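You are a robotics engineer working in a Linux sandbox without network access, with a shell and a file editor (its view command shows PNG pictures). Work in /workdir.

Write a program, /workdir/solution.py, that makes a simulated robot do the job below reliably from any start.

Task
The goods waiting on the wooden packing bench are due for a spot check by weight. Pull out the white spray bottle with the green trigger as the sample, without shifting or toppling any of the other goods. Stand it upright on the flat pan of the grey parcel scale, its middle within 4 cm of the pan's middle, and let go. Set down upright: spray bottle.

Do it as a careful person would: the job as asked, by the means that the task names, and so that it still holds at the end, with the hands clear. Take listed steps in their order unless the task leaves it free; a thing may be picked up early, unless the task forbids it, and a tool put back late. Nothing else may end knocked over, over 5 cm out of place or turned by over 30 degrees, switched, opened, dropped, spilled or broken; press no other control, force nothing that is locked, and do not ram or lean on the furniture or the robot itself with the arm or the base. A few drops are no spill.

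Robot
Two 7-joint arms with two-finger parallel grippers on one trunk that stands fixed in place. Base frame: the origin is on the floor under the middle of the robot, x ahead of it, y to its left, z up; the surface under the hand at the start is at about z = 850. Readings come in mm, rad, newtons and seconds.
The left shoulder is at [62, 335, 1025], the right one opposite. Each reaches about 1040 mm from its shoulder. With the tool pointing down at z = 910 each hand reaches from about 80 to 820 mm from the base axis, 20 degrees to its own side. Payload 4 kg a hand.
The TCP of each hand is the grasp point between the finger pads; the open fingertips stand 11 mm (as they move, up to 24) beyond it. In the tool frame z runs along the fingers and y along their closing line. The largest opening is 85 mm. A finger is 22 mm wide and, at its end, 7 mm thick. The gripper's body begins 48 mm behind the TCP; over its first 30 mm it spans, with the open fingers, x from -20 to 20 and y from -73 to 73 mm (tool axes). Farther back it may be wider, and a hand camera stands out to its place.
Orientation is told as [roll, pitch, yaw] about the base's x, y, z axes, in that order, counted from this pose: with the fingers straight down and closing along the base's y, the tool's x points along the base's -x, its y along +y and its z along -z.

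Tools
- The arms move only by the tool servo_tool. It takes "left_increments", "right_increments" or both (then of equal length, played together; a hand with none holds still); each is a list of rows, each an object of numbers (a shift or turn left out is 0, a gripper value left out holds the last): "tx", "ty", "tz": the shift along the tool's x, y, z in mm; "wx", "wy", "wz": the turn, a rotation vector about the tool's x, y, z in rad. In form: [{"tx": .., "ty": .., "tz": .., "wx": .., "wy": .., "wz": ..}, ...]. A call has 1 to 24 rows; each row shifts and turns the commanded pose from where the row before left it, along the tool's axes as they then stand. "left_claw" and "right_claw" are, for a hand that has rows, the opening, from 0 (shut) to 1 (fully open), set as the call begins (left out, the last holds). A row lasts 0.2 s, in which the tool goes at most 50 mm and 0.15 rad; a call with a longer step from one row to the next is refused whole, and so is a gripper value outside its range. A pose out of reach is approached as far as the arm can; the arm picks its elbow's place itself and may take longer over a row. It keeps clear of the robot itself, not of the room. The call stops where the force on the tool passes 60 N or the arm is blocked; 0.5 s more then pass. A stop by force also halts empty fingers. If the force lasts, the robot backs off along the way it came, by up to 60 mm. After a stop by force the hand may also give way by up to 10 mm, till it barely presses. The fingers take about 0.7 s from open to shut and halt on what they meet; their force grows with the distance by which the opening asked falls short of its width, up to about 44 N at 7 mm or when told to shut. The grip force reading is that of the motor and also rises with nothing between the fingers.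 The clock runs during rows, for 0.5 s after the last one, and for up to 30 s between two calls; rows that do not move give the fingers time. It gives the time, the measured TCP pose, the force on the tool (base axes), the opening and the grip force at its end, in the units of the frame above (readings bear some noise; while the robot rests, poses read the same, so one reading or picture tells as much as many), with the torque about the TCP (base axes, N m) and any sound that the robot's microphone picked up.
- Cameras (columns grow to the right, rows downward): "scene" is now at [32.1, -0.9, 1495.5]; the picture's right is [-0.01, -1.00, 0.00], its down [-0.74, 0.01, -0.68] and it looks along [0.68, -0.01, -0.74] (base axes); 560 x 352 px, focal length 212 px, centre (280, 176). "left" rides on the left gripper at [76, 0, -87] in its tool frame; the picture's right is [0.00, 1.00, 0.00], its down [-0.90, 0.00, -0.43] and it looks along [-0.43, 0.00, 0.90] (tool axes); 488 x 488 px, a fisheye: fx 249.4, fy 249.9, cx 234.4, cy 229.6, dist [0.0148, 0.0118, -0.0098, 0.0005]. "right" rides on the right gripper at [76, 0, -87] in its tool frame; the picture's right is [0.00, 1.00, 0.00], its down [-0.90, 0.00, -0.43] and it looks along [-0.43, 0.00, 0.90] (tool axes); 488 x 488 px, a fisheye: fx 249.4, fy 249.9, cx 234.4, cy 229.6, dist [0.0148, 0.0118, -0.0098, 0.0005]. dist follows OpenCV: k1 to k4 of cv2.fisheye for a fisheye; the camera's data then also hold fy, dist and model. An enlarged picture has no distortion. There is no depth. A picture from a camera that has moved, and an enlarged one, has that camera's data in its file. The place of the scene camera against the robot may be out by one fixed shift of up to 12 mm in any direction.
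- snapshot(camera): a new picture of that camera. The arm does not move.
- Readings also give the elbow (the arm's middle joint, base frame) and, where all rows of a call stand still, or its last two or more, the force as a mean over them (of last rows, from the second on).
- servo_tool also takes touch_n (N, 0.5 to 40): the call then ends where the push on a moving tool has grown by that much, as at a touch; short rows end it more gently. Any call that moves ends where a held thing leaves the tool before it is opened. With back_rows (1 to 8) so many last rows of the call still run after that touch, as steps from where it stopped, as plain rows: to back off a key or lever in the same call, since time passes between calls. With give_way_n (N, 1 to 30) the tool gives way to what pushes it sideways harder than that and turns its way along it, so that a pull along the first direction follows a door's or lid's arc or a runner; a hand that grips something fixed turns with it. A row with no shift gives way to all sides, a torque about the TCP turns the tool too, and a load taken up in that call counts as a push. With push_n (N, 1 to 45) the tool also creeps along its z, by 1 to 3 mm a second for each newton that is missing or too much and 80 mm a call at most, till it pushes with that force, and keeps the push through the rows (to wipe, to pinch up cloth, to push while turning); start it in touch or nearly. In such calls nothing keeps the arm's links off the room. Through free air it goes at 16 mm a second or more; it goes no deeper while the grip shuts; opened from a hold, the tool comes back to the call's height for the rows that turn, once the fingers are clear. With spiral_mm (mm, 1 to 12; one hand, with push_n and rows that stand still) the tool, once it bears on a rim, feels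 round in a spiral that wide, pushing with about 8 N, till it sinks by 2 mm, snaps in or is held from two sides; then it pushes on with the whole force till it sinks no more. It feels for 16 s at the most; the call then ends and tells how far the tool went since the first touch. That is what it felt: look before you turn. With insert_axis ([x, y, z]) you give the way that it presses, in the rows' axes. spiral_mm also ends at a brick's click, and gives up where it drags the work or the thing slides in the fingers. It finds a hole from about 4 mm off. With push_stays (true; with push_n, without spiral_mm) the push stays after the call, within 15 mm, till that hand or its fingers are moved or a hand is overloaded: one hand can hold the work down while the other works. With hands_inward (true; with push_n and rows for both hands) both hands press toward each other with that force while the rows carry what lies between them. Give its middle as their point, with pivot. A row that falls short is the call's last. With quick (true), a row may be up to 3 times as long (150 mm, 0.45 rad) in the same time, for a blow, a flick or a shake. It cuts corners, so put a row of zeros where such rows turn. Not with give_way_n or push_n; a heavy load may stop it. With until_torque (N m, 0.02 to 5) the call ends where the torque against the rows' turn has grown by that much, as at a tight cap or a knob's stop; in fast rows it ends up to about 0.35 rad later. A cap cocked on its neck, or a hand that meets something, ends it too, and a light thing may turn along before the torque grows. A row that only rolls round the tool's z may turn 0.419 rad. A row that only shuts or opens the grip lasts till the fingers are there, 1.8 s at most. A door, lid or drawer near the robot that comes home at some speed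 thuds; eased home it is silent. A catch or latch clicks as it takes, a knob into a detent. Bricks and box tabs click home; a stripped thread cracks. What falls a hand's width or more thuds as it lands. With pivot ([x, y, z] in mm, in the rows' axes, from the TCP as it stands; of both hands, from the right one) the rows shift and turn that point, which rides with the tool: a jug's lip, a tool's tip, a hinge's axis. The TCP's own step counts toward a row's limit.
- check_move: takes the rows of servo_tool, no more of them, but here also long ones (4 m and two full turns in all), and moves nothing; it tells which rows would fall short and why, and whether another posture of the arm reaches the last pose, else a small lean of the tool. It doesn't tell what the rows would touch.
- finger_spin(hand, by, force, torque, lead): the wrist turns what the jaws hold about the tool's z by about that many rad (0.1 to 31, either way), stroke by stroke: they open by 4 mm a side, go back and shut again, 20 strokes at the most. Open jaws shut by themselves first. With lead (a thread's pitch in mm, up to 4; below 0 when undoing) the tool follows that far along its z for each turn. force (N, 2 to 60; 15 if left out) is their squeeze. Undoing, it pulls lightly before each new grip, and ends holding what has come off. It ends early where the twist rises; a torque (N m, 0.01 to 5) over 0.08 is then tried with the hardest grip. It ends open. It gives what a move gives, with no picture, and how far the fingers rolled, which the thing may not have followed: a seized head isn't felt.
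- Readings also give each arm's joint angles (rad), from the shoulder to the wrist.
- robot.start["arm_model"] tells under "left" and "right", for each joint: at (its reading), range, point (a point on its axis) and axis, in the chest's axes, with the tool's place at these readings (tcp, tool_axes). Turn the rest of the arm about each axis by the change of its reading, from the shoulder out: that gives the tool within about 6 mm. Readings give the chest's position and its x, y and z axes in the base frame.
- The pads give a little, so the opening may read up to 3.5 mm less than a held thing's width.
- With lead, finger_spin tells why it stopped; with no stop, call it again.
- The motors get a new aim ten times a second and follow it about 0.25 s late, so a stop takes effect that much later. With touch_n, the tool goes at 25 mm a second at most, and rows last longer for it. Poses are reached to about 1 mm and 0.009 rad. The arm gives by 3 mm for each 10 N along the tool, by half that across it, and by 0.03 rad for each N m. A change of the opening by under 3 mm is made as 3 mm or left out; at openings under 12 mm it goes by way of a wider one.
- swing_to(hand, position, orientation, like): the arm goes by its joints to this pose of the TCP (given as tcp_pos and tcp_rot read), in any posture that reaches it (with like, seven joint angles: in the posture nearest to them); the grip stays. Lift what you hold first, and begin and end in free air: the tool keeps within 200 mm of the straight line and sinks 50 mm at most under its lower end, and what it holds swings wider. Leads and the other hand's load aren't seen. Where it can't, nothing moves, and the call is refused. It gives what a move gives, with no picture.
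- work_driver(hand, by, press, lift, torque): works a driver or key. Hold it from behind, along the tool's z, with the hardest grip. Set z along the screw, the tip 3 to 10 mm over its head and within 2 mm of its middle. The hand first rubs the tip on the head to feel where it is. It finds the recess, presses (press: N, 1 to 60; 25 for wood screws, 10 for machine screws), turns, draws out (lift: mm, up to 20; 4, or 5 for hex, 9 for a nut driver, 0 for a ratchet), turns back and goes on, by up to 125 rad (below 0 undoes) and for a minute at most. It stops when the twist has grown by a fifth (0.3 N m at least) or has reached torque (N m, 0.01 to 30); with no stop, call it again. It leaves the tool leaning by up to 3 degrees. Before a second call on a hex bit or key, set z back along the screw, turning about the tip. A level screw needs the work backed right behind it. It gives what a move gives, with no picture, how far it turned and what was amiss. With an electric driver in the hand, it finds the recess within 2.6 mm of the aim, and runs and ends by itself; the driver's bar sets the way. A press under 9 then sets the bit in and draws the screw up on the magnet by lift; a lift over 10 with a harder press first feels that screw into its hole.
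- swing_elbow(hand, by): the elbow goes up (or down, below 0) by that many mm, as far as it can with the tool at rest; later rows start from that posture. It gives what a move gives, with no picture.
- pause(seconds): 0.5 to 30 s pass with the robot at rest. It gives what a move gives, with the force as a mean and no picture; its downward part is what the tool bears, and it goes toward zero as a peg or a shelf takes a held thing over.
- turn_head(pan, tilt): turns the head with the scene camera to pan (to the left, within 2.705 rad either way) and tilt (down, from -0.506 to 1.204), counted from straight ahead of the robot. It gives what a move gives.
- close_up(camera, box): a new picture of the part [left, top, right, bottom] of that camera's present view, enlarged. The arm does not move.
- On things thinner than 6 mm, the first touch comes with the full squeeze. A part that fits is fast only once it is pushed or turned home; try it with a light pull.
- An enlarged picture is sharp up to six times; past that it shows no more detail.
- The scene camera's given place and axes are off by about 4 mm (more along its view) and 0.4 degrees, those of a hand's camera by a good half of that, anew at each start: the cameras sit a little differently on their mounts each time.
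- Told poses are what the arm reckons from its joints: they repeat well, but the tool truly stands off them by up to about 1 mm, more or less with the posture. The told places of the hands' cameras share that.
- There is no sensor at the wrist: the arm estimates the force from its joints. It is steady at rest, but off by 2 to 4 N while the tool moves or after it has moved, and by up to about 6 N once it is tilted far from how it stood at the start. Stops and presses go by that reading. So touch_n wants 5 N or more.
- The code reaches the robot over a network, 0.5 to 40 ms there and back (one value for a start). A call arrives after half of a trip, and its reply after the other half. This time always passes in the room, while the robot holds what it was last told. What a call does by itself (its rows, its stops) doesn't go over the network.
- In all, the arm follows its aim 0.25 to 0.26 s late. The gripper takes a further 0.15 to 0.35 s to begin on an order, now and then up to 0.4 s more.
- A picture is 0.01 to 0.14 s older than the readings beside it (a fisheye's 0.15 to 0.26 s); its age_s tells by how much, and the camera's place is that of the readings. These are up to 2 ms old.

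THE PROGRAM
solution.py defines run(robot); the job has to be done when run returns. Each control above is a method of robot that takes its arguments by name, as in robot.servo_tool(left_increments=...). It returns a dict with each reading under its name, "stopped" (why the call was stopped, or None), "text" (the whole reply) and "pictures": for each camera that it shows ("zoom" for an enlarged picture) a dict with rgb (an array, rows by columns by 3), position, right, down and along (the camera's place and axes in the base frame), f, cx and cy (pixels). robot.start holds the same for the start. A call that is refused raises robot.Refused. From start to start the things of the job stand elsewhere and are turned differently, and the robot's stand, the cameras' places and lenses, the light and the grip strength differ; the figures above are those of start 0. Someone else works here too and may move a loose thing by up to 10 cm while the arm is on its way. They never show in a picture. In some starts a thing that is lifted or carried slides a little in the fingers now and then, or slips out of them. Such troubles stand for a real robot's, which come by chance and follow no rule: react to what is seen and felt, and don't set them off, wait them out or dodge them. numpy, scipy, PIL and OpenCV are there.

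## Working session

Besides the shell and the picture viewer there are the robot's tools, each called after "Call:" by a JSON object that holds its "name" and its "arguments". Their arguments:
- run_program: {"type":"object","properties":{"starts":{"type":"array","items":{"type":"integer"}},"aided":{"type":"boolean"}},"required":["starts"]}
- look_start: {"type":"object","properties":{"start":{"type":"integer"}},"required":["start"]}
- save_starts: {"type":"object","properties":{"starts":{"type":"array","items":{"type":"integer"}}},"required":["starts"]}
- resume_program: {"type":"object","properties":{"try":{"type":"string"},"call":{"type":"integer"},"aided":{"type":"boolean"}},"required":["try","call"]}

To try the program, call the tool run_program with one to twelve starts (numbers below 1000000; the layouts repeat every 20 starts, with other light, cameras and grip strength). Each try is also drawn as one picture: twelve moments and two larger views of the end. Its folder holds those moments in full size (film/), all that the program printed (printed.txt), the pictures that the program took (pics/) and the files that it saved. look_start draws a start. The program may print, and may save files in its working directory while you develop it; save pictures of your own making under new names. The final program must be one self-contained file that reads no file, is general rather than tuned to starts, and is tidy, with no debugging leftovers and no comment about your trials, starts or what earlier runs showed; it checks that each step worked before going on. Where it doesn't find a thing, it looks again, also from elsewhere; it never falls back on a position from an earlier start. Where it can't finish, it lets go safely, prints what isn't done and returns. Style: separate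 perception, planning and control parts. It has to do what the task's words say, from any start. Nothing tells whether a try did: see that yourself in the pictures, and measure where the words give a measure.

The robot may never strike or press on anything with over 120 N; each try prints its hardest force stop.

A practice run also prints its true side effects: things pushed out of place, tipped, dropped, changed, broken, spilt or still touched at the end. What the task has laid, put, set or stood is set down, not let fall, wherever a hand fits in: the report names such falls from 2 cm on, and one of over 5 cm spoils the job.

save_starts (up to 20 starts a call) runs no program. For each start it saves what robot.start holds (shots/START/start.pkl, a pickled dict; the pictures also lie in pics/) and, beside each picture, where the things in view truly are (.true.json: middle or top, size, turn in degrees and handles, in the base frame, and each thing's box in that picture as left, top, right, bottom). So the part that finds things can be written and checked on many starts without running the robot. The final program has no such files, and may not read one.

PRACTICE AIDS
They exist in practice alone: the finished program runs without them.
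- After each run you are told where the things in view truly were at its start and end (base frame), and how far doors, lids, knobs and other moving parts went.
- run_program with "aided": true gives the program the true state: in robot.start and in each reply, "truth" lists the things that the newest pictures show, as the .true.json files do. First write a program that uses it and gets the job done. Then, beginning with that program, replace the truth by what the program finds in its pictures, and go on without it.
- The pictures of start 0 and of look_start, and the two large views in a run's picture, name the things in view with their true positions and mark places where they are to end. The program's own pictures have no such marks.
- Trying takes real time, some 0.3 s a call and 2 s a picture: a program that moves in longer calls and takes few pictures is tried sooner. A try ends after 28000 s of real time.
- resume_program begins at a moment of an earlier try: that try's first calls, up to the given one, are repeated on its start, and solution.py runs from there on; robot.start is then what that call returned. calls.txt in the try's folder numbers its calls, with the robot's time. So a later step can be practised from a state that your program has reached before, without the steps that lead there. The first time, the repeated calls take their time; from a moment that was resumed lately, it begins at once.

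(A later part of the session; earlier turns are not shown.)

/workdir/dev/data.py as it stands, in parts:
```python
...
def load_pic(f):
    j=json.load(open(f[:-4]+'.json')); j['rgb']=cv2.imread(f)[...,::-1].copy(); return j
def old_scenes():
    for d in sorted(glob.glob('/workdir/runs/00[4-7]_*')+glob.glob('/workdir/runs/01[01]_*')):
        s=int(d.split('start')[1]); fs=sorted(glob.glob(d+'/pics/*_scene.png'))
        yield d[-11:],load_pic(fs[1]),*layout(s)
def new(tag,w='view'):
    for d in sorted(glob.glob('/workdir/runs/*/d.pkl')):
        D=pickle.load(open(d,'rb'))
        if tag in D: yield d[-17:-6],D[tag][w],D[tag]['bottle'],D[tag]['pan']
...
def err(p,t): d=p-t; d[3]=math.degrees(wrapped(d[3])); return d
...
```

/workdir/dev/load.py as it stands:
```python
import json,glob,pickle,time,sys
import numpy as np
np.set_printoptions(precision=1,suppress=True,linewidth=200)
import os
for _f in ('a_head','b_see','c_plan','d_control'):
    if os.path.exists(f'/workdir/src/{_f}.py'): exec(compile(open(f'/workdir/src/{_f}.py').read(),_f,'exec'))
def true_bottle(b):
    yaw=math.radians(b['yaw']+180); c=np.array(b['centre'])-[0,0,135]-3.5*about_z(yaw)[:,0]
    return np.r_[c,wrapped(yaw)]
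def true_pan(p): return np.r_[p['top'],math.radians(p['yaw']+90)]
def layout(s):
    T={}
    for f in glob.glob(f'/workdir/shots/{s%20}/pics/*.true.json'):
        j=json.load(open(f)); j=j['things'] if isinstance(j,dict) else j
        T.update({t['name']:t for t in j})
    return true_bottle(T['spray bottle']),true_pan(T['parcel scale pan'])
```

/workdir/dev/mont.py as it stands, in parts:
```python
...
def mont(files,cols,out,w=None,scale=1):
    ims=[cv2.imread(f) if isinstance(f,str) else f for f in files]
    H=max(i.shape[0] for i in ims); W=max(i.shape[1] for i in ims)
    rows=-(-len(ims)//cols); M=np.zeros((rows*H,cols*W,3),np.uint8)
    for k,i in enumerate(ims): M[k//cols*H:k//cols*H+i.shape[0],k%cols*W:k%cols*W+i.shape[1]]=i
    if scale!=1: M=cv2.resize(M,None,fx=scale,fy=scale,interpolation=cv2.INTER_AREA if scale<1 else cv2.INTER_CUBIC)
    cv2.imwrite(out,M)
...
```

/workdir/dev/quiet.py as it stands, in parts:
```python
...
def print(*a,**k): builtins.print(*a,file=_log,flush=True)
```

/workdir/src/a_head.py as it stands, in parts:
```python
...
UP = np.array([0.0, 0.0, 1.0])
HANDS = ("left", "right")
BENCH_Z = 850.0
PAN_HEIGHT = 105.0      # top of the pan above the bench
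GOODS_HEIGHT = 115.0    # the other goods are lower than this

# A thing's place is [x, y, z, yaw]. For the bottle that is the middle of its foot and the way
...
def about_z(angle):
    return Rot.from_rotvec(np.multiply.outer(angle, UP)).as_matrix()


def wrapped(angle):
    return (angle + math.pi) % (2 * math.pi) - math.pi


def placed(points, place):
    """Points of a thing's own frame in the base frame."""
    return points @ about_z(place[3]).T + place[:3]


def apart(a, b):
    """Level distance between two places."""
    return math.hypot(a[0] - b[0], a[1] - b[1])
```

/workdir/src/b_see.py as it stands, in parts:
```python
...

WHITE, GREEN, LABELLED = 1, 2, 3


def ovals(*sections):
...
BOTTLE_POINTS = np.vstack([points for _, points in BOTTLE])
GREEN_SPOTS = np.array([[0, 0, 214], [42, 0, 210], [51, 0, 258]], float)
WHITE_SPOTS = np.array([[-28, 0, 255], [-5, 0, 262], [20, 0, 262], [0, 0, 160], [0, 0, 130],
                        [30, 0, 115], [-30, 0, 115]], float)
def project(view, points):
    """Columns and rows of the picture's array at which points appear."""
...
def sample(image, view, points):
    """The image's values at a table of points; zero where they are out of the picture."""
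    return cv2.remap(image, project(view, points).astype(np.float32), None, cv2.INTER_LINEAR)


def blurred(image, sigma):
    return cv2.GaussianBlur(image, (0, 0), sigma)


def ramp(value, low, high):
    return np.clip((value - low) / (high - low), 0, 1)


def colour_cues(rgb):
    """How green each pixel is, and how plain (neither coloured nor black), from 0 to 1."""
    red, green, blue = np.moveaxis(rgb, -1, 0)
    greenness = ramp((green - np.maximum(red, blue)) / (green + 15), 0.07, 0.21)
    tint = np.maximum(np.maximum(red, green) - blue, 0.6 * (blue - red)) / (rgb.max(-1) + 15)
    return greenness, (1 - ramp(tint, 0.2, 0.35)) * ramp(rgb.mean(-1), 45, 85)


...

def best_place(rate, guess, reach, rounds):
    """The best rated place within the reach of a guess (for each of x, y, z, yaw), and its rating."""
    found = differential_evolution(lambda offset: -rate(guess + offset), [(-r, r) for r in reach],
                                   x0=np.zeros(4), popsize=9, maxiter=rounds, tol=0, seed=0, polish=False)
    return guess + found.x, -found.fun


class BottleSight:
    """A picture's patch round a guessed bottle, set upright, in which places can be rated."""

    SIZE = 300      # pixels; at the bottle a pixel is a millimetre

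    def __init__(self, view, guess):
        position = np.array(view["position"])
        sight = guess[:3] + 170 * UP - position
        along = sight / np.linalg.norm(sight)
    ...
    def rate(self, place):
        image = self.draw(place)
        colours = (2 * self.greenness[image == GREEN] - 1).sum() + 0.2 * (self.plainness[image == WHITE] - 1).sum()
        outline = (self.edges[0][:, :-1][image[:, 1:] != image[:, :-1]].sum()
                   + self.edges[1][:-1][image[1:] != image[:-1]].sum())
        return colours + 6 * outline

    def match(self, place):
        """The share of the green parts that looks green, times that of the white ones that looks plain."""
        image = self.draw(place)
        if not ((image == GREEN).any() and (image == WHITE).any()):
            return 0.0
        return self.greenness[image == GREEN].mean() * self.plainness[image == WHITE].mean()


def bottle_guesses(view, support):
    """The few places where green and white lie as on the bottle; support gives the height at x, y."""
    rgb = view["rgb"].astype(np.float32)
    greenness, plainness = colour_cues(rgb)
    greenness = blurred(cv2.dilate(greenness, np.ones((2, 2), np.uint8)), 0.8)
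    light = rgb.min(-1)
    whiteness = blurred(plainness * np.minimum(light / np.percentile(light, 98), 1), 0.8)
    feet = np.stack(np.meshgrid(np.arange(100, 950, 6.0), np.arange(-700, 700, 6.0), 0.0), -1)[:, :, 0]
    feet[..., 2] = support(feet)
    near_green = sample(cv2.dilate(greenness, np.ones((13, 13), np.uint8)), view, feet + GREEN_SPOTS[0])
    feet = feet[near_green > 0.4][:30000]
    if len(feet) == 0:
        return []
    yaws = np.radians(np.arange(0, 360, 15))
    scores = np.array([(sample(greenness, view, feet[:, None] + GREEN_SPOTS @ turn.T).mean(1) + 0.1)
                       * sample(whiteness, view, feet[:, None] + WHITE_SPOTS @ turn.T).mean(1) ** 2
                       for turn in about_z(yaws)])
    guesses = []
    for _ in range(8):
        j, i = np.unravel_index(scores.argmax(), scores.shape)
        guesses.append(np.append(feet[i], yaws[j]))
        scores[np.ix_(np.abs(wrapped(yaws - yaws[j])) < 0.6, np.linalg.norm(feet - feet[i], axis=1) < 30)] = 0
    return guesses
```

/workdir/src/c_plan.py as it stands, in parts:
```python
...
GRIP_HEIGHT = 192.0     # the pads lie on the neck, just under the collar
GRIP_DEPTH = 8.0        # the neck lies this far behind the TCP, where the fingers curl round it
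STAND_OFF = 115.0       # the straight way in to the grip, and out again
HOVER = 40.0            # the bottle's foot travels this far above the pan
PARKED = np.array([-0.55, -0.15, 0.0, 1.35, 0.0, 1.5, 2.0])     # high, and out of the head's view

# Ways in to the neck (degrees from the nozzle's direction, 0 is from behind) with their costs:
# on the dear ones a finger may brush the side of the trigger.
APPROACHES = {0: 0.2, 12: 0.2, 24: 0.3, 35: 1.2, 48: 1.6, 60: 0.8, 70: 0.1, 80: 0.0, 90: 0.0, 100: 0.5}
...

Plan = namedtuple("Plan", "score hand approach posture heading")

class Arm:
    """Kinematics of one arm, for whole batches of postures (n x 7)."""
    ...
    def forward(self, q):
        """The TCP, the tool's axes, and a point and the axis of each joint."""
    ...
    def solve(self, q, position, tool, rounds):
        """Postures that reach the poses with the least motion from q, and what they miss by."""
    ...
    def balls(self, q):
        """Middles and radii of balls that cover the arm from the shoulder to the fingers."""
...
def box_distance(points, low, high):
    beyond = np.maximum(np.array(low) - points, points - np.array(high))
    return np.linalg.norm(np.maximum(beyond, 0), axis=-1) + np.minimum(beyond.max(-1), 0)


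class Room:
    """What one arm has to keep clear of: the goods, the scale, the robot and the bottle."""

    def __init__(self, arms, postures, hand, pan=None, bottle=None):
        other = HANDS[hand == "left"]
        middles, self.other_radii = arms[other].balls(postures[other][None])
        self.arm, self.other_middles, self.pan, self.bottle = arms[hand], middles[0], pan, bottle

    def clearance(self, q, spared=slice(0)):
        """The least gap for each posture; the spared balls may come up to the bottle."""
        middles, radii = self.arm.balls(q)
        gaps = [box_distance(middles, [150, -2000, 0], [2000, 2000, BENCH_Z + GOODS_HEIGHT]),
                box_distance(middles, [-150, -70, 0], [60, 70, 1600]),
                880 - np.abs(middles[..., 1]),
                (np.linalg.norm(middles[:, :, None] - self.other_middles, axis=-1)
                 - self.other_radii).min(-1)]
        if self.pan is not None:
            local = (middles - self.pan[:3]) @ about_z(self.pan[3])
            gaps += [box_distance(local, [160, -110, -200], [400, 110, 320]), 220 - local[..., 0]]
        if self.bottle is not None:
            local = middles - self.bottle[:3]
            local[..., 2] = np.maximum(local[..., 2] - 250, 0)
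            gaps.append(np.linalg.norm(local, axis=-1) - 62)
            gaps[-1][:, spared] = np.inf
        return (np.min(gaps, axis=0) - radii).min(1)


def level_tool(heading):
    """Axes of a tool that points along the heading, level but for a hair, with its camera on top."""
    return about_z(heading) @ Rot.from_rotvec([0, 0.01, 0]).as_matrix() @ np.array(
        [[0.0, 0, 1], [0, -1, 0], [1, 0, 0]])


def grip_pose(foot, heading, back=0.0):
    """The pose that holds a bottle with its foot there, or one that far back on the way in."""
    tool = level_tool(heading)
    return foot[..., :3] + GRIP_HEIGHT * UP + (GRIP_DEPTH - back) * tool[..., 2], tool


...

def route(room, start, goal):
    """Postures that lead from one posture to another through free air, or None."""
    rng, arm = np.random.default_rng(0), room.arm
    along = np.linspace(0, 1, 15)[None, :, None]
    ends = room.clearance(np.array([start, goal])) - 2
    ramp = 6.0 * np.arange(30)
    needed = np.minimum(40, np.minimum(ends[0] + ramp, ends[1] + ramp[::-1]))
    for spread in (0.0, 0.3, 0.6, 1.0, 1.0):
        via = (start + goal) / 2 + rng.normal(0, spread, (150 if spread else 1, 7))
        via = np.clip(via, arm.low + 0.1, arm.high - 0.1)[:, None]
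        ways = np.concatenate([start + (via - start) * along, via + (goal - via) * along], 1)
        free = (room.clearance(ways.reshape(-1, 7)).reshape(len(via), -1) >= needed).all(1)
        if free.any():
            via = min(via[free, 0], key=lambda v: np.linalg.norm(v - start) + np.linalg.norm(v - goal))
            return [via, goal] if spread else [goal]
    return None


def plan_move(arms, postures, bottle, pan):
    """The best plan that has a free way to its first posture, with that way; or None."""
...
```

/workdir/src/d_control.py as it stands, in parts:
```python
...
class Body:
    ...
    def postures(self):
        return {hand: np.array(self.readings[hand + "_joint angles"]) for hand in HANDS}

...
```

View /workdir/view/a.png

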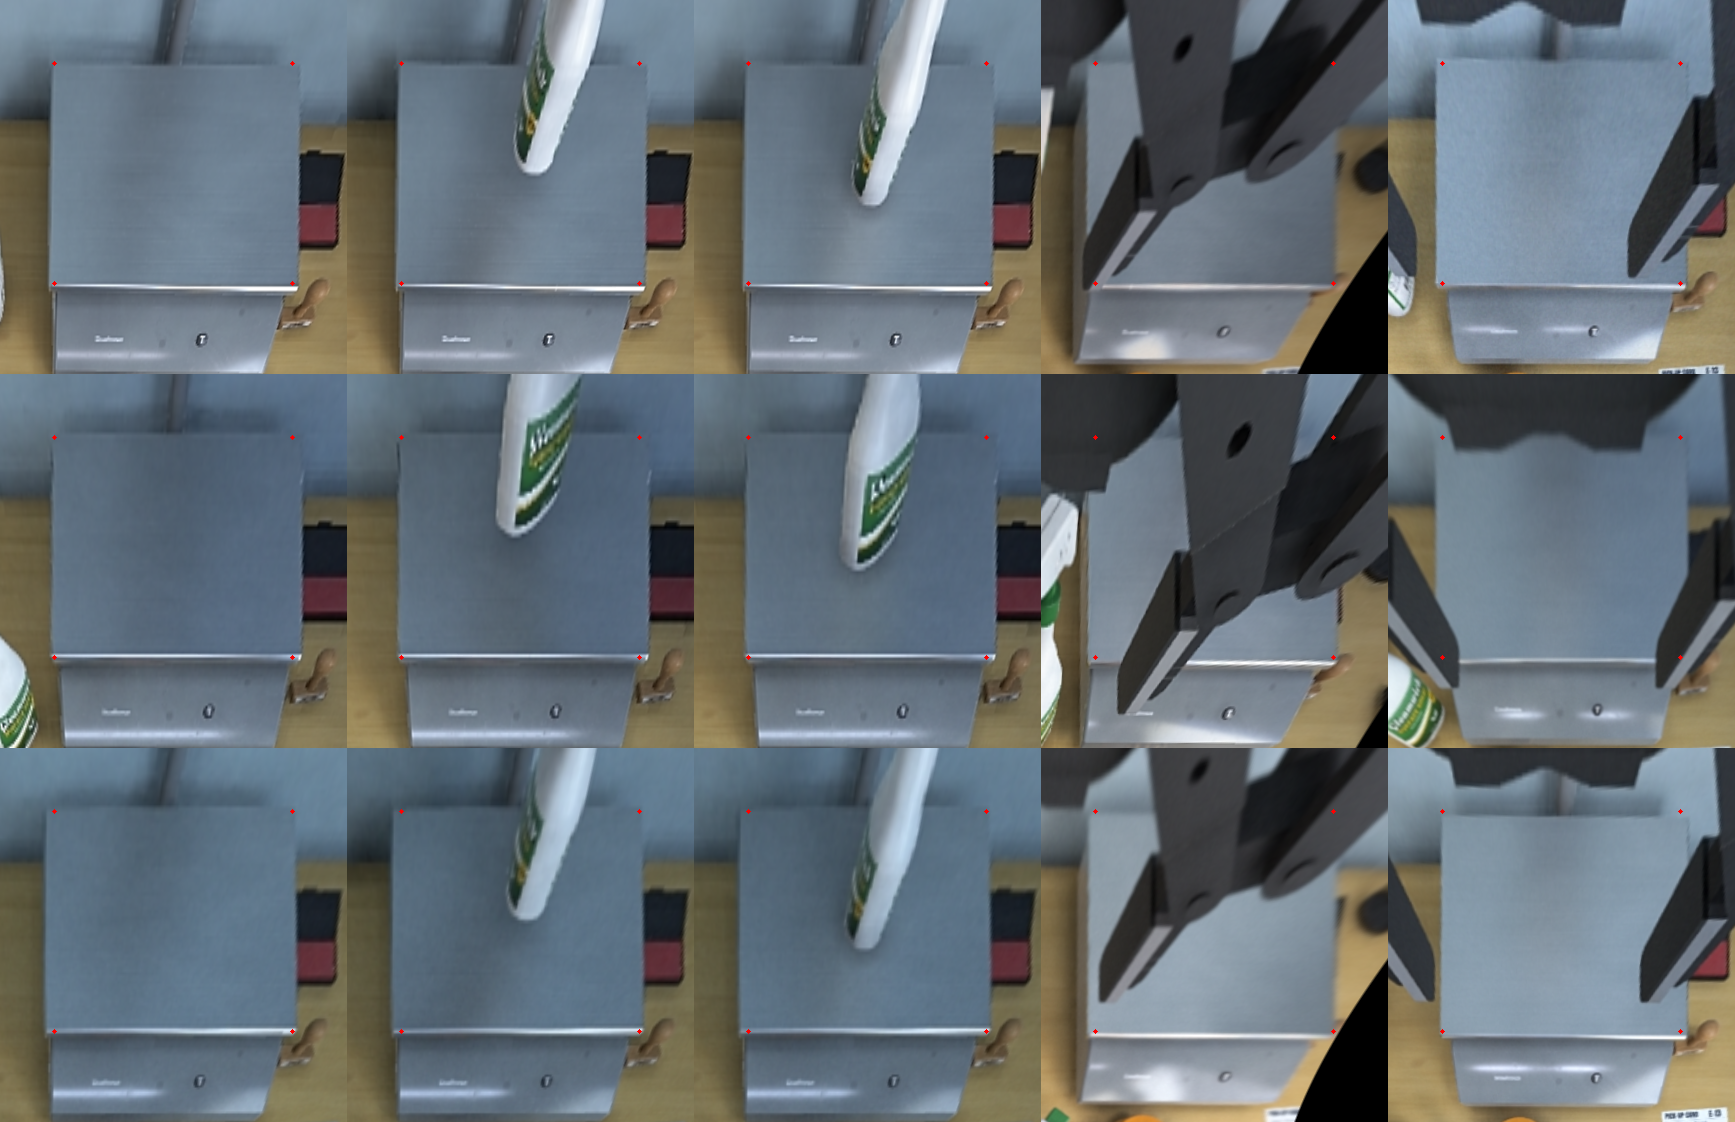

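```bash
cd /workdir; cat >> src/b_see.py <<'E'


def pan_ratings(view, yaw):
    """Middles of a pan that faces that way, as a table over the bench, and how well each fits."""
    step = 3.0
    ahead, aside = np.meshgrid(np.arange(-480, 480, step), np.arange(-720, 720, step), indexing="ij")
    middles = placed(np.dstack([ahead, aside, 0 * ahead]), np.array([650, 0, BENCH_Z + PAN_HEIGHT, yaw]))
    rgb = blurred(sample(view["rgb"].astype(np.float32), view, middles), 0.7)
    tone = np.log(rgb + 20)
    light = tone.mean(-1)
    cross, sides = (ramp(np.linalg.norm(np.roll(tone, 1, axis) - np.roll(tone, -1, axis), axis=-1), 0.03, 0.2)
                    for axis in (0, 1))
    rim = ramp(light - np.maximum(np.roll(light, 4, 0), np.roll(light, -3, 0)), 0.02, 0.15)
    bare = colour_cues(rgb)[1] * (1 - np.maximum(cross, sides))

    def mean(cue, x, y, length, width):
        size = (round(width / step), round(length / step))
        return np.roll(cv2.blur(cue, size), (-round(x / step), -round(y / step)), (0, 1))

    side = [mean(sides * (1 - cross / 2), -20, y, 290, 6) for y in (-PAN_WIDTH / 2, PAN_WIDTH / 2)]
    outline = (side[0] + side[1] + np.minimum(*side) + 2 * mean(rim, -PAN_LENGTH / 2, 0, 6, PAN_WIDTH)
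               + mean(cross, PAN_LENGTH / 2, 0, 6, PAN_WIDTH)) / 6
    return middles, outline * mean(bare, 0, 0, PAN_LENGTH - 24, PAN_WIDTH - 24)


def find_pan(view, near=None, reach=0.0):
    """The pan's place, anywhere or within the reach of a place, and how well it fits, from 0 to 1."""
    found = []
    for yaw in np.radians(np.arange(-45, 46, 3)) if near is None else [near[3]]:
        middles, ratings = pan_ratings(view, yaw)
        if near is not None:
            ratings = ratings * (np.linalg.norm(middles - near[:3], axis=-1) <= reach)
        best = np.unravel_index(ratings.argmax(), ratings.shape)
        found.append((np.append(middles[best], yaw), ratings[best]))
    return max(found, key=lambda pair: pair[1])
E
sed -i 's/^PAN_HEIGHT = 105.0 .*/&\nPAN_LENGTH, PAN_WIDTH = 334.0, 372.0/' src/a_head.py
cat > dev/t9.py <<'E'
exec(open('dev/load.py').read()); exec(open('dev/data.py').read())
np.set_printoptions(precision=0)
E=[]
for n,v,b,pan in list(old_scenes())[:26]+list(new('scene'))+list(new('lifted_scene'))+list(new('hover_scene'))+list(new('end')):
    t=time.time(); p,sc=find_pan(v); t=time.time()-t
    m,r=pan_ratings(v,p[3]); o=(r*(np.linalg.norm(m-p[:3],axis=-1)>30)).max()
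    out=[n,err(p,pan),round(float(sc),2),round(float(o),2)]
    for h in HANDS:
        hv=load_pic(glob.glob('runs/*'+n.strip('/')+f'/pics/000_{h}.png')[0]); q,s2=find_pan(hv,p,40); out+=[h[0],err(q,pan)[:2],round(float(s2),2)]
    print(*out)
print(t)
E
python dev/t9.py
```

```text
/004_start0 [-1.  0.  0.  0.] 0.75 0.47 l [-4.  9.] 0.29 r [-1.  3.] 0.39
/004_start1 [  5. -10.   0.   0.] 0.73 0.42 l [-1.  5.] 0.4 r [-4. -4.] 0.44
/005_start2 [10. -3.  0.  0.] 0.7 0.44 l [1. 0.] 0.44 r [7. 0.] 0.48
/005_start3 [-3.  4.  0.  0.] 0.73 0.47 l [3. 1.] 0.29 r [0. 4.] 0.38
/005_start4 [7. 5. 0. 0.] 0.54 0.36 l [4. 8.] 0.45 r [1. 2.] 0.39
/005_start5 [8. 4. 0. 0.] 0.73 0.46 l [-1.  1.] 0.43 r [-1.  4.] 0.46
/005_start6 [ 14. -13.   0.   0.] 0.49 0.31 l [-1.  8.] 0.42 r [-1.  2.] 0.56
/005_start7 [ 5. -9.  0.  0.] 0.67 0.39 l [5. 6.] 0.43 r [-4.  6.] 0.49
/005_start8 [16.  1.  0.  0.] 0.48 0.37 l [ 1. -2.] 0.48 r [-2.  1.] 0.54
/005_start9 [ 2. -5.  0.  0.] 0.68 0.42 l [2. 1.] 0.46 r [ 2. -2.] 0.47
006_start10 [2. 5. 0. 0.] 0.83 0.44 l [-1.  8.] 0.39 r [-1. -1.] 0.47
006_start11 [24. -7.  0.  0.] 0.58 0.36 l [3. 2.] 0.3 r [-3.  2.] 0.28
006_start12 [-4.  1.  0.  0.] 0.8 0.48 l [5. 1.] 0.32 r [2. 4.] 0.61
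006_start13 [ 0. -4.  0.  0.] 0.79 0.44 l [ 0. 11.] 0.33 r [3. 2.] 0.48
006_start15 [12. -2.  0.  0.] 0.62 0.41 l [0. 4.] 0.26 r [3. 4.] 0.58
/006_start2 [10.  0.  0.  0.] 0.7 0.44 l [1. 0.] 0.44 r [7. 0.] 0.48
007_start14 [-7.  2.  0.  0.] 0.84 0.44 l [2. 8.] 0.42 r [5. 2.] 0.5
007_start16 [-7.  4.  0.  0.] 0.73 0.5 l [2. 1.] 0.39 r [ 2. -2.] 0.56
007_start17 [8. 4. 0. 0.] 0.76 0.45 l [5. 1.] 0.35 r [ 8. -2.] 0.52
007_start18 [-2.  5.  0.  0.] 0.8 0.45 l [ 1. -1.] 0.4 r [4. 2.] 0.57
007_start19 [13.  5.  0.  0.] 0.48 0.31 l [-2.  2.] 0.48 r [7. 2.] 0.55
007_start22 [-2. -3.  0.  0.] 0.82 0.48 l [1. 3.] 0.39 r [4. 6.] 0.51
007_start23 [3. 7. 0. 0.] 0.78 0.47 l [9. 4.] 0.32 r [0. 1.] 0.5
007_start27 [-1.  0.  0.  0.] 0.79 0.45 l [2. 6.] 0.37 r [-1.  6.] 0.46
007_start32 [ 2. -5.  0.  0.] 0.75 0.46 l [-1.  7.] 0.38 r [2. 4.] 0.5
007_start41 [ 5. 11.  0.  0.] 0.85 0.45 l [-1.  5.] 0.42 r [ 5. -1.] 0.47
012_start21 [-1. -1.  0.  0.] 0.79 0.45 l [2. 8.] 0.36 r [2. 2.] 0.49
012_start24 [7. 5. 0. 0.] 0.83 0.46 l [-2.  8.] 0.45 r [-5. -1.] 0.47
012_start25 [ 8. -2.  0.  0.] 0.68 0.39 l [5. 4.] 0.57 r [-1.  4.] 0.34
012_start40 [8. 9. 0. 0.] 0.74 0.43 l [-1.  6.] 0.43 r [-4.  0.] 0.61
012_start42 [ 4. -9.  0.  0.] 0.7 0.42 l [-2.  3.] 0.51 r [1. 3.] 0.58
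012_start43 [ 6. -2.  0.  0.] 0.85 0.46 l [-3.  4.] 0.25 r [3. 1.] 0.53
012_start21 [-1. -1.  0.  0.] 0.79 0.45 l [2. 8.] 0.36 r [2. 2.] 0.49
012_start24 [7. 5. 0. 0.] 0.84 0.46 l [-2.  8.] 0.45 r [-5. -1.] 0.47
012_start25 [ 8. -2.  0.  0.] 0.69 0.4 l [5. 4.] 0.57 r [-1.  4.] 0.34
012_start40 [8. 9. 0. 0.] 0.76 0.44 l [-1.  6.] 0.43 r [-4.  0.] 0.61
012_start42 [ 4. -6.  0.  0.] 0.71 0.42 l [-2.  3.] 0.51 r [1. 3.] 0.58
012_start43 [ 9. -2.  0.  0.] 0.52 0.43 l [-3.  4.] 0.25 r [3. 1.] 0.53
012_start21 [-1.  2.  0.  0.] 0.75 0.45 l [2. 8.] 0.36 r [2. 2.] 0.49
012_start24 [7. 8. 0. 0.] 0.76 0.45 l [-2.  8.] 0.45 r [-5. -1.] 0.47
012_start25 [ 8. -2.  0.  0.] 0.67 0.4 l [5. 4.] 0.57 r [-1.  4.] 0.34
012_start40 [8. 9. 0. 0.] 0.65 0.43 l [-1.  6.] 0.43 r [-4.  0.] 0.61
012_start42 [ 4. -9.  0.  0.] 0.62 0.43 l [-2.  3.] 0.51 r [1. 3.] 0.58
012_start43 [ 6. -2.  0.  0.] 0.76 0.48 l [-3.  4.] 0.25 r [3. 1.] 0.53
012_start21 [-1. -1.  0.  0.] 0.68 0.44 l [2. 8.] 0.36 r [2. 2.] 0.49
012_start24 [7. 5. 0. 0.] 0.72 0.44 l [-2.  8.] 0.45 r [-5. -1.] 0.47
012_start25 [ 8. -2.  0.  0.] 0.61 0.39 l [5. 4.] 0.57 r [-1.  4.] 0.34
012_start40 [8. 9. 0. 0.] 0.62 0.43 l [-1.  6.] 0.43 r [-4.  0.] 0.61
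012_start42 [ 4. -6.  0.  0.] 0.57 0.4 l [-2.  3.] 0.51 r [1. 3.] 0.58
012_start43 [ 6. -2.  0.  0.] 0.71 0.45 l [-3.  4.] 0.25 r [3. 1.] 0.53
2.1123716831207275
```

```bash
cd /workdir; cat > dev/t8.py <<'E'
exec(open('dev/load.py').read()); exec(open('dev/data.py').read())
ims=[]
def rect(v,pan):
    X,Y=np.meshgrid(np.arange(260,-300,-1.5),np.arange(260,-260,-1.5),indexing='ij')
    im=sample(v['rgb'],v,placed(np.stack([X,Y,0*X],-1),pan))[...,::-1].copy()
    for x in (-167,167):
        for y in (-186,186): cv2.circle(im,(int((260-y)/1.5),int((260-x)/1.5)),2,(0,0,255),-1)
    return im
for n,v,b,pan in old_scenes():
    if n.split('start')[1] in ('4','6','8','11','19'): ims.append(rect(v,find_pan(v)[0]))
mont(ims,5,'view/a.png')
E
python dev/t8.py
```

```text
(no output)
```

View /workdir/view/a.png

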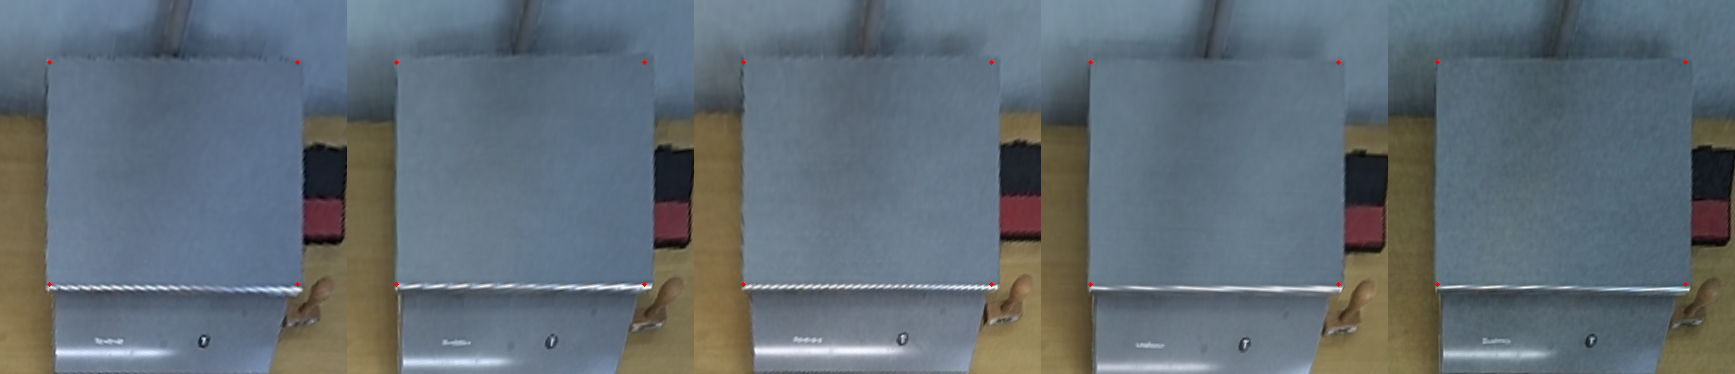

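```bash
cd /workdir; sed -i 's/^PAN_LENGTH, PAN_WIDTH = .*/PAN_LENGTH, PAN_WIDTH = 338.0, 378.0/' src/a_head.py
python - <<'E'
s=open('src/b_see.py').read()
i=s.index('def pan_ratings')
s=s[:i]+'''def pan_ratings(view, yaw):
    """A table of places for a pan that faces that way, and how well its outline shows at each."""
    step = 3.0
    ahead, aside = np.meshgrid(np.arange(-480, 480, step), np.arange(-720, 720, step), indexing="ij")
    middles = placed(np.dstack([ahead, aside, 0 * ahead]), np.array([650, 0, BENCH_Z + PAN_HEIGHT, yaw]))
    rgb = blurred(sample(view["rgb"].astype(np.float32), view, middles), 0.7)
    tone = np.log(rgb + 20)
    light = tone.mean(-1)
    ends, sides = (ramp(np.linalg.norm(np.roll(tone, 2, axis) - np.roll(tone, -2, axis), axis=-1), 0.05, 0.3)
                   for axis in (0, 1))
    bright_rim = ramp(light - np.maximum(np.roll(light, 4, 0), np.roll(light, -3, 0)), 0.02, 0.15)
    bare = colour_cues(rgb)[1] * (1 - np.maximum(ends, sides))

    def mean(cue, x, y, length, width):
        size = (2 * round(width / step / 2) + 1, 2 * round(length / step / 2) + 1)
        return np.roll(cv2.blur(cue, size), (-round(x / step), -round(y / step)), (0, 1))

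    left, right = (mean(sides * (1 - ends / 2), -20, y, 290, 6) for y in (PAN_WIDTH / 2, -PAN_WIDTH / 2))
    front = mean(bright_rim, -PAN_LENGTH / 2, 0, 6, PAN_WIDTH)
    back = mean(ends, PAN_LENGTH / 2, 0, 6, PAN_WIDTH)
    outline = (left + right + 2 * np.minimum(left, right) + 2 * front + back) / 7
    return middles, outline * mean(bare, 0, 0, PAN_LENGTH - 30, PAN_WIDTH - 30)


def find_pan(view, yaws=np.radians(np.arange(-45, 46, 3))):
    """The pan's likeliest place, and how well it shows there, from 0 to 1."""
    found = []
    for yaw in yaws:
        middles, ratings = pan_ratings(view, yaw)
        best = np.unravel_index(ratings.argmax(), ratings.shape)
        found.append((np.append(middles[best], yaw), ratings[best]))
    return max(found, key=lambda pair: pair[1])
'''
open('src/b_see.py','w').write(s)
E
cat > dev/t9.py <<'E'
exec(open('dev/load.py').read()); exec(open('dev/data.py').read())
np.set_printoptions(precision=0)
for tag,data in (('old',list(old_scenes())[:26]),('scene',new('scene')),('lifted',new('lifted_scene')),('hover',new('hover_scene')),('end',new('end'))):
  A=[]
  for n,v,b,pan in data:
    p,sc=find_pan(v)
    m,r=pan_ratings(v,p[3]); o=(r*(np.linalg.norm(m-p[:3],axis=-1)>30)).max()
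    out=[*err(p,pan)[[0,1,3]],sc*100,o*100]
    for h in HANDS:
        hv=load_pic(glob.glob('runs/*'+n.strip('/')+f'/pics/000_{h}.png')[0]); q,s2=find_pan(hv,[p[3]]); out+=[*err(q,pan)[:2],s2*100]
    A.append(out)
  A=np.array(A); print(tag); print(A.min(0)); print(np.median(A,0)); print(A.max(0))
  if tag=='old': print(A[np.abs(A[:,[5,6,8,9]]).max(1)>8])
E
python dev/t9.py
```

```text
old
[-10. -19.   0.  68.  43.  -4.  -4.  24. -84.  -5.  34.]
[ 2.  0.  0. 75. 47. -1.  3. 39.  0. -1. 46.]
[21. 11.  0. 81. 50.  6.  9. 47.  8.  6. 57.]
[[ -4.   0.   0.  73.  47.  -4.   9.  28.  -4.   0.  35.]
 [ 21. -10.   0.  78.  48.   0.   2.  30. -84.  -1.  36.]
 [ -1.   0.   0.  78.  45.   2.   9.  34.  -1.   3.  44.]]
scene
[-4. -9.  0. 74. 47. -4.  3. 23. -7. -4. 33.]
[ 4.  0.  0. 79. 48. -2.  7. 43. -2.  0. 51.]
[ 8.  9.  0. 84. 53.  5.  8. 53.  2.  3. 54.]
lifted
[-4. -9.  0. 49. 42. -4.  3. 23. -7. -4. 33.]
[ 6.  0.  0. 78. 48. -2.  7. 43. -2.  0. 51.]
[ 8.  9.  0. 85. 53.  5.  8. 53.  2.  3. 54.]
hover
[-1. -9.  0. 67. 44. -4.  3. 23. -7. -4. 33.]
[ 4.  0.  0. 73. 45. -2.  7. 43. -2.  0. 51.]
[ 8.  9.  0. 74. 48.  5.  8. 53.  2.  3. 54.]
end
[-4. -9.  0. 64. 43. -4.  3. 23. -7. -4. 33.]
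[ 6.  0.  0. 69. 43. -2.  7. 43. -2.  0. 51.]
[ 8.  9.  0. 69. 45.  5.  8. 53.  2.  3. 54.]
```

```bash
cd /workdir; python - <<'E'
s=open('src/b_see.py').read()
s=s.replace('''    scores = np.array([(sample(greenness, view, feet[:, None] + GREEN_SPOTS @ turn.T).mean(1) + 0.1)
                       * sample(whiteness, view, feet[:, None] + WHITE_SPOTS @ turn.T).mean(1) ** 2
                       for turn in about_z(yaws)])
    guesses = []
    for _ in range(8):''','''    green, white = (np.array([sample(cue, view, feet[:, None] + spots @ turn.T) for turn in about_z(yaws)])
                    for cue, spots in ((greenness, GREEN_SPOTS), (whiteness, WHITE_SPOTS)))
    scores = (green.mean(-1) + 0.3) * (white + 0.05).prod(-1) ** 0.5
    guesses = []
    for _ in range(8):''')
open('src/b_see.py','w').write(s)
E
cat > dev/t5.py <<'E'
exec(open('dev/load.py').read()); exec(open('dev/data.py').read())
def starts(c):
    for s in range(20): yield str(s),pickle.load(open(f'shots/{s}/start.pkl','rb'))['pictures'][c],*layout(s)
for tag,data in (('old',old_scenes()),('scene',new('scene')),('end',new('end')),('left',starts('left'))):
  R=[]
  for n,v,b,pan in data:
    sup=lambda f: np.where((np.abs(f[...,0]-pan[0])<170)&(np.abs(f[...,1]-pan[1])<190),955,850)
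    G=bottle_guesses(v,sup)
    ok=[i for i,g in enumerate(G) if apart(g,b)<30 and abs(wrapped(g[3]-b[3]))<.35]
    R.append(ok[0] if ok else 'X'+n)
  print(tag,R)
E
python dev/t5.py
```

```text
old [0, 1, 0, 0, 0, 1, 0, 0, 0, 0, 0, 2, 0, 0, 0, 0, 0, 0, 0, 0, 0, 0, 0, 0, 0, 1, 0, 0, 0, 0, 0, 0, 0, 0]
scene [1, 0, 0, 0, 0, 0]
end [1, 2, 6, 0, 0, 0]
left [0, 0, 0, 0, 0, 1, 'X6', 0, 0, 0, 0, 0, 0, 0, 3, 0, 0, 'X17', 0, 0]
```

```bash
cd /workdir; python - <<'E'
s=open('src/b_see.py').read()
s=s.replace("for _ in range(8):\n        j, i","for _ in range(10):\n        j, i")
i=s.index('def pan_ratings')
s=s[:i]+'''def fit_bottle(view, guess, reach, rounds=30):
    """The bottle near a guess. The reach is for x, y, z and yaw; a free z takes up camera error."""
    sight = BottleSight(view, guess)
    found = differential_evolution(lambda offset: -sight.rate(guess + offset), [(-r, r) for r in reach],
                                   x0=np.zeros(4), popsize=9, maxiter=rounds, tol=0, seed=0, polish=False)
    return Sighting(guess + found.x * (1, 1, 0, 1), -found.fun, sight.match(guess + found.x))


def search_bottle(view, pan, last_seen):
    """The best sighting of an upright bottle on the bench or on the pan, or None."""
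    guesses = bottle_guesses(view, pan) + ([] if last_seen is None else [last_seen])
    sightings = [fit_bottle(view, guess, (20, 20, 1, 0.3), 10) for guess in guesses]
    return max(sightings, key=lambda sighting: sighting.rating, default=None)


def bottle_box(view, place):
    """The part of the picture that holds a bottle at that place, with a margin."""
    pixels = project(view, placed(BOTTLE_POINTS * (1.5, 2.5, 1.1) - 10 * UP, place))
    size = view["rgb"].shape[1::-1]
    return np.clip([pixels.min(0) - 4, pixels.max(0) + 4], 0, size).astype(int).ravel().tolist()


'''+s[i:]
i=s.index('def best_place'); j=s.index('class BottleSight'); s=s[:i]+s[j:]
s=s.replace('''def bottle_guesses(view, support):
    """The few places where green and white lie as on the bottle; support gives the height at x, y."""''','''def bottle_guesses(view, pan):
    """The few places on the bench or the pan where green and white lie as on the bottle."""''')
s=s.replace("    feet[..., 2] = support(feet)\n","    feet[..., 2] = np.where(over_pan(feet, pan), pan[2], BENCH_Z)\n")
s=s.replace("WHITE, GREEN, LABELLED = 1, 2, 3\n",'WHITE, GREEN, LABELLED = 1, 2, 3\nSighting = namedtuple("Sighting", "place rating match")\n')
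s+='''

def steadied_pan(pan, hand_views):
    """The middle one of a place for the pan and those that the hand cameras give close to it."""
    places = [find_pan(view, [pan[3]])[0] for view in hand_views]
    return np.median([pan] + [place for place in places if apart(place, pan) < 40], axis=0)
'''
open('src/b_see.py','w').write(s)

s=open('src/a_head.py').read()
s+='''
def over_pan(points, pan):
    local = (points[..., :3] - pan[:3]) @ about_z(pan[3])
    return (np.abs(local[..., 0]) < PAN_LENGTH / 2) & (np.abs(local[..., 1]) < PAN_WIDTH / 2)

'''
s=s.replace("GOODS_HEIGHT = 115.0    # the other goods are lower than this","GOODS_HEIGHT = 115.0    # the other goods are lower than this\nBOTTLE_HEIGHT, BOTTLE_RADIUS = 272.0, 60.0")
open('src/a_head.py','w').write(s)

s=open('src/c_plan.py').read()
s=s.replace('''HOVER = 40.0 ''','''RISE = 140.0            # swings begin and end this far above that, clear of the bottle's top
LEEWAY = 100.0          # how far the bottle may be moved during a swing
HOVER = 40.0 ''')
s=s.replace('''# high, and out of the head's view
''','''# high, and out of the head's view
LOOKOUT = np.array([0.45, 0.0, 0.0, 1.18, 0.0, 1.97, 2.65])     # the hand camera looks down on the bench
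''')
i=s.index('class Room'); j=s.index('def level_tool')
s=s[:i]+'''class Room:
    """What one arm has to keep clear of: the goods, the robot, the scale and the bottle."""

    def __init__(self, arms, postures, hand, pan, bottle):
        other = "left" if hand == "right" else "right"
        middles, self.other_radii = arms[other].balls(postures[other][None])
        self.arm, self.other_middles, self.pan, self.bottle = arms[hand], middles[0], pan, bottle

    def clearance(self, q, leeway=0.0, spared=slice(0)):
        """The least gap for each posture; the spared balls may come up to the bottle."""
        middles, radii = self.arm.balls(q)
        goods_top = BENCH_Z + (BOTTLE_HEIGHT if self.bottle is None else GOODS_HEIGHT)
        goods = box_distance(middles, [150, -2000, 0], [2000, 2000, goods_top])
        head_post = box_distance(middles, [-150, -70, 0], [60, 70, 1600])
        other_arm = (np.linalg.norm(middles[:, :, None] - self.other_middles, axis=-1) - self.other_radii).min(-1)
        gaps = [goods, head_post, other_arm, HALF_ROOM - np.abs(middles[..., 1])]
        if self.pan is not None:
            local = (middles - self.pan[:3]) @ about_z(self.pan[3])
            display, wall = box_distance(local, [160, -110, -200], [400, 110, 320]), 220 - local[..., 0]
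            gaps += [display, wall]
        if self.bottle is not None:
            local = middles - self.bottle[:3]
            side_on = np.stack([np.hypot(local[..., 0], local[..., 1]), local[..., 2]], -1)
            gaps.append(box_distance(side_on, [-2000, -2000], [BOTTLE_RADIUS + leeway, BOTTLE_HEIGHT]))
            gaps[-1][:, spared] = np.inf
        return (np.min(gaps, axis=0) - radii).min(1)


'''+s[j:]
s=s.replace("HOVER = 40.0 ","HALF_ROOM = 880.0       # the arms stay within this to either side\nHOVER = 40.0 ")
i=s.index('def grip_pose')
s=s[:i]+'''def grip_pose(foot, heading, back=0.0, rise=0.0):
    """The pose that holds a bottle with its foot there, or one that far back from it and above it."""
    tool = level_tool(heading)
    return foot[:3] + (GRIP_HEIGHT + rise) * UP + (GRIP_DEPTH - back) * tool[..., 2], tool


def carry_path(foot, heading, end, end_heading, height):
    """Poses that carry the bottle from above one place to above another, its foot at that height."""
    start, end = np.append(foot[:2], height), np.append(end[:2], height)
    return [grip_pose(start + (end - start) * t, heading + wrapped(end_heading - heading) * t)
            for t in np.linspace(0, 1, 15)]


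def plans_for_hand(room, hand, posture):
    """Plays the whole move through for many ways in, postures and ways of facing the pan."""
    arm, bottle, pan = room.arm, room.bottle, room.pan
    tries = 32
    way = np.repeat(sorted({side * way for way in APPROACHES for side in (1, -1)}), tries)
    q = np.random.default_rng(0).uniform([-1.5, 0, -1.5, 0.6, -2.5, -1.5, -2],
                                         [1.5, 1.5, 1, 2, 2.5, 1.8, 2.4], (len(way), 7))
    q[::tries] = posture
    q, miss = arm.solve(q, *grip_pose(bottle, bottle[3] + np.radians(way), STAND_OFF, RISE), 30)
    sound = (miss < 1) & (arm.margin(q) > 0.1) & (room.clearance(q) > 0)
    if not sound.any():
        return []

    to_pan = pan[:2] - arm.points[1, :2]
    facings = math.atan2(to_pan[1], to_pan[0]) + np.radians([-50, -25, 0, 25, 50])
    first, way = q[sound].repeat(len(facings), 0), way[sound].repeat(len(facings))
    heading, end_heading = bottle[3] + np.radians(way), np.tile(facings, sound.sum())
    lift = pan[2] + HOVER - bottle[2]
    way_in = [grip_pose(bottle, heading, STAND_OFF * back, RISE * rise)
              for back, rise in ((1, 0.67), (1, 0.33), (1, 0), (0.67, 0), (0.33, 0), (0, 0))]
    holding = ([grip_pose(bottle, heading, 0, lift * share) for share in (0.33, 0.67)]
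               + carry_path(bottle, heading, pan, end_heading, pan[2] + HOVER))
    way_out = [grip_pose(pan, end_heading, STAND_OFF * back, RISE * rise)
               for back, rise in ((0, 0), (0.5, 0), (1, 0), (1, 0.5), (1, 1))]

    q, margins, gaps, misses, jumps = first, [], [], [], []
    for i, pose in enumerate(way_in + holding + way_out):
        before, (q, miss) = q, arm.solve(q, *pose, 3)
        margins.append(arm.margin(q))
        gaps.append(room.clearance(q, spared=slice(-7, None) if i < len(way_in) else slice(None)))
        misses.append(miss)
        jumps.append(np.abs(q - before).max(1))
    margin, gap, miss, jump = np.min(margins, 0), np.min(gaps, 0), np.max(misses, 0), np.max(jumps, 0)
    score = (2 * np.minimum(margin, 0.5) + np.minimum(gap, 50) / 50 - 2 * np.maximum(jump - 0.2, 0)
             - 0.1 * np.abs(wrapped(end_heading - heading)) - 0.05 * np.abs(first - posture).sum(1)
             - np.array([APPROACHES[abs(degrees)] for degrees in way]))
    return [Plan(score[i], hand, first[i], heading[i], end_heading[i])
            for i in np.flatnonzero((miss < 2) & (gap > 0) & (margin > 0.08))]


'''+s[s.index('def route'):]
s=s.replace('"score hand approach posture heading"','"score hand posture heading end_heading"')
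s=s.replace("room.clearance(np.array([start, goal]))","room.clearance(np.array([start, goal]), LEEWAY)").replace("room.clearance(ways.reshape(-1, 7))","room.clearance(ways.reshape(-1, 7), LEEWAY)")
open('src/c_plan.py','w').write(s)
E
cat > dev/t4.py <<'E'
exec(open('dev/load.py').read())
for s in range(20):
    st=pickle.load(open(f'shots/{s}/start.pkl','rb')); b,pan=layout(s)
    arms={h:Arm(st,h) for h in HANDS}; t=time.time()
    Q={h:np.array(st[h+'_joint angles']) for h in HANDS}; pk=[]
    for h in HANDS:
        w=route(Room(arms,Q,h,None,None),Q[h],PARKED); pk.append(w and len(w)); Q[h]=PARKED
    r=plan_move(arms,Q,b,pan)
    if not r: print(s,'NONE'); continue
    p,way=r
    print(s,pk,b[:2],round(math.degrees(b[3])),p.hand,round(math.degrees(wrapped(p.heading-b[3]))),round(p.score,2),p.posture,round(math.degrees(p.end_heading)),len(way),round(time.time()-t,1))
for h in HANDS: print(route(Room(arms,Q,h,pan,None),PARKED,LOOKOUT),arms[h].forward(LOOKOUT[None])[0])
E
python dev/t4.py
```

```text
0 [None, None] [301.9 167.5] -88 left -24 0.87 [-1.2  1.2 -1.6  1.7 -0.3  1.5  1.6] -88 2 3.0
1 [None, None] [563.5  96.3] -5 left -80 1.39 [-0.7  0.7 -0.6  1.6 -1.2  1.5  2.1] -91 2 5.3
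2 [None, None] [221.6 171.4] -100 right -100 0.04 [ 0.3  1.2 -1.1  0.8 -0.6  1.8  1.6] 68 2 18.3
3 [None, None] [514.1 166.3] 151 right -70 1.0 [ 0.1  0.4 -0.2  1.9  1.3 -1.2 -0.7] 70 2 6.1
4 [None, None] [264.2 101.1] -36 left -90 1.24 [-0.9  1.  -1.4  1.7 -0.5  1.6  1.8] -94 2 4.0
5 [None, None] [569.5 171.4] -6 left -80 1.37 [-1.   1.  -1.1  1.4 -0.8  1.4  1.9] -85 2 7.5
6 [None, None] [311.8 155.1] -143 right -90 1.28 [-0.1  0.8 -0.8  1.5 -1.   1.5  2. ] 62 2 3.5
7 [None, None] [319.5 197.5] 82 right 24 0.72 [ 0.   0.5 -0.4  1.9  1.6 -1.4 -0.8] 67 2 5.1
8 [None, None] [292.5 255.8] 65 right 70 1.15 [ 0.2  0.9 -0.6  1.1 -1.1  1.5  1.9] 73 2 3.1
9 [None, None] [335.  255.3] -73 left -24 0.95 [-1.5  1.1 -1.4  1.7 -0.5  1.6  1.7] -85 2 3.5
10 [None, None] [441.2  82.3] 129 right -12 1.09 [-0.4  1.  -1.1  1.3 -0.7  1.4  1.8] 62 2 4.1
11 [None, None] [414.6 144.7] -11 left -90 1.25 [-1.1  1.2 -1.6  1.6 -0.3  1.3  1.5] -64 2 3.7
12 [None, None] [311.5 232.8] 176 left 80 1.2 [-1.4  1.3 -1.7  1.7 -0.3  1.5  1.5] -85 2 4.6
13 [None, None] [438.7 130.2] -141 right -90 0.96 [-0.1  1.2 -1.3  0.8 -0.4  1.6  1.5] 61 2 5.3
14 [None, None] [421.5  66.5] -8 left -90 1.3 [-1.1  1.1 -1.5  1.7 -0.5  1.1  1.7] -91 2 6.5
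15 [None, None] [414.7 237.5] 85 right 24 1.01 [ 0.2  0.7 -0.2  1.5 -1.5  1.5  2.1] 70 1 4.1
16 [None, None] [365.3 246.6] -131 left 24 0.8 [-1.2  1.3 -1.6  1.4 -0.3  1.7  1.5] -85 2 3.3
17 [None, None] [300.2 179.7] -129 right -90 1.17 [ 0.1  1.1 -1.   1.  -0.7  1.6  1.7] 71 2 4.0
18 [None, None] [232.1 113. ] 58 right 80 1.26 [-0.2  0.9 -1.   1.5 -0.8  1.5  2. ] 63 2 3.7
19 [None, None] [264.9 177.6] -27 left -90 1.1 [-1.2  1.  -1.4  1.7 -0.5  1.6  1.8] -94 2 3.0
None [[ 318.7  203.4 1255.7]]
None [[ 318.6 -203.6 1255.7]]
```

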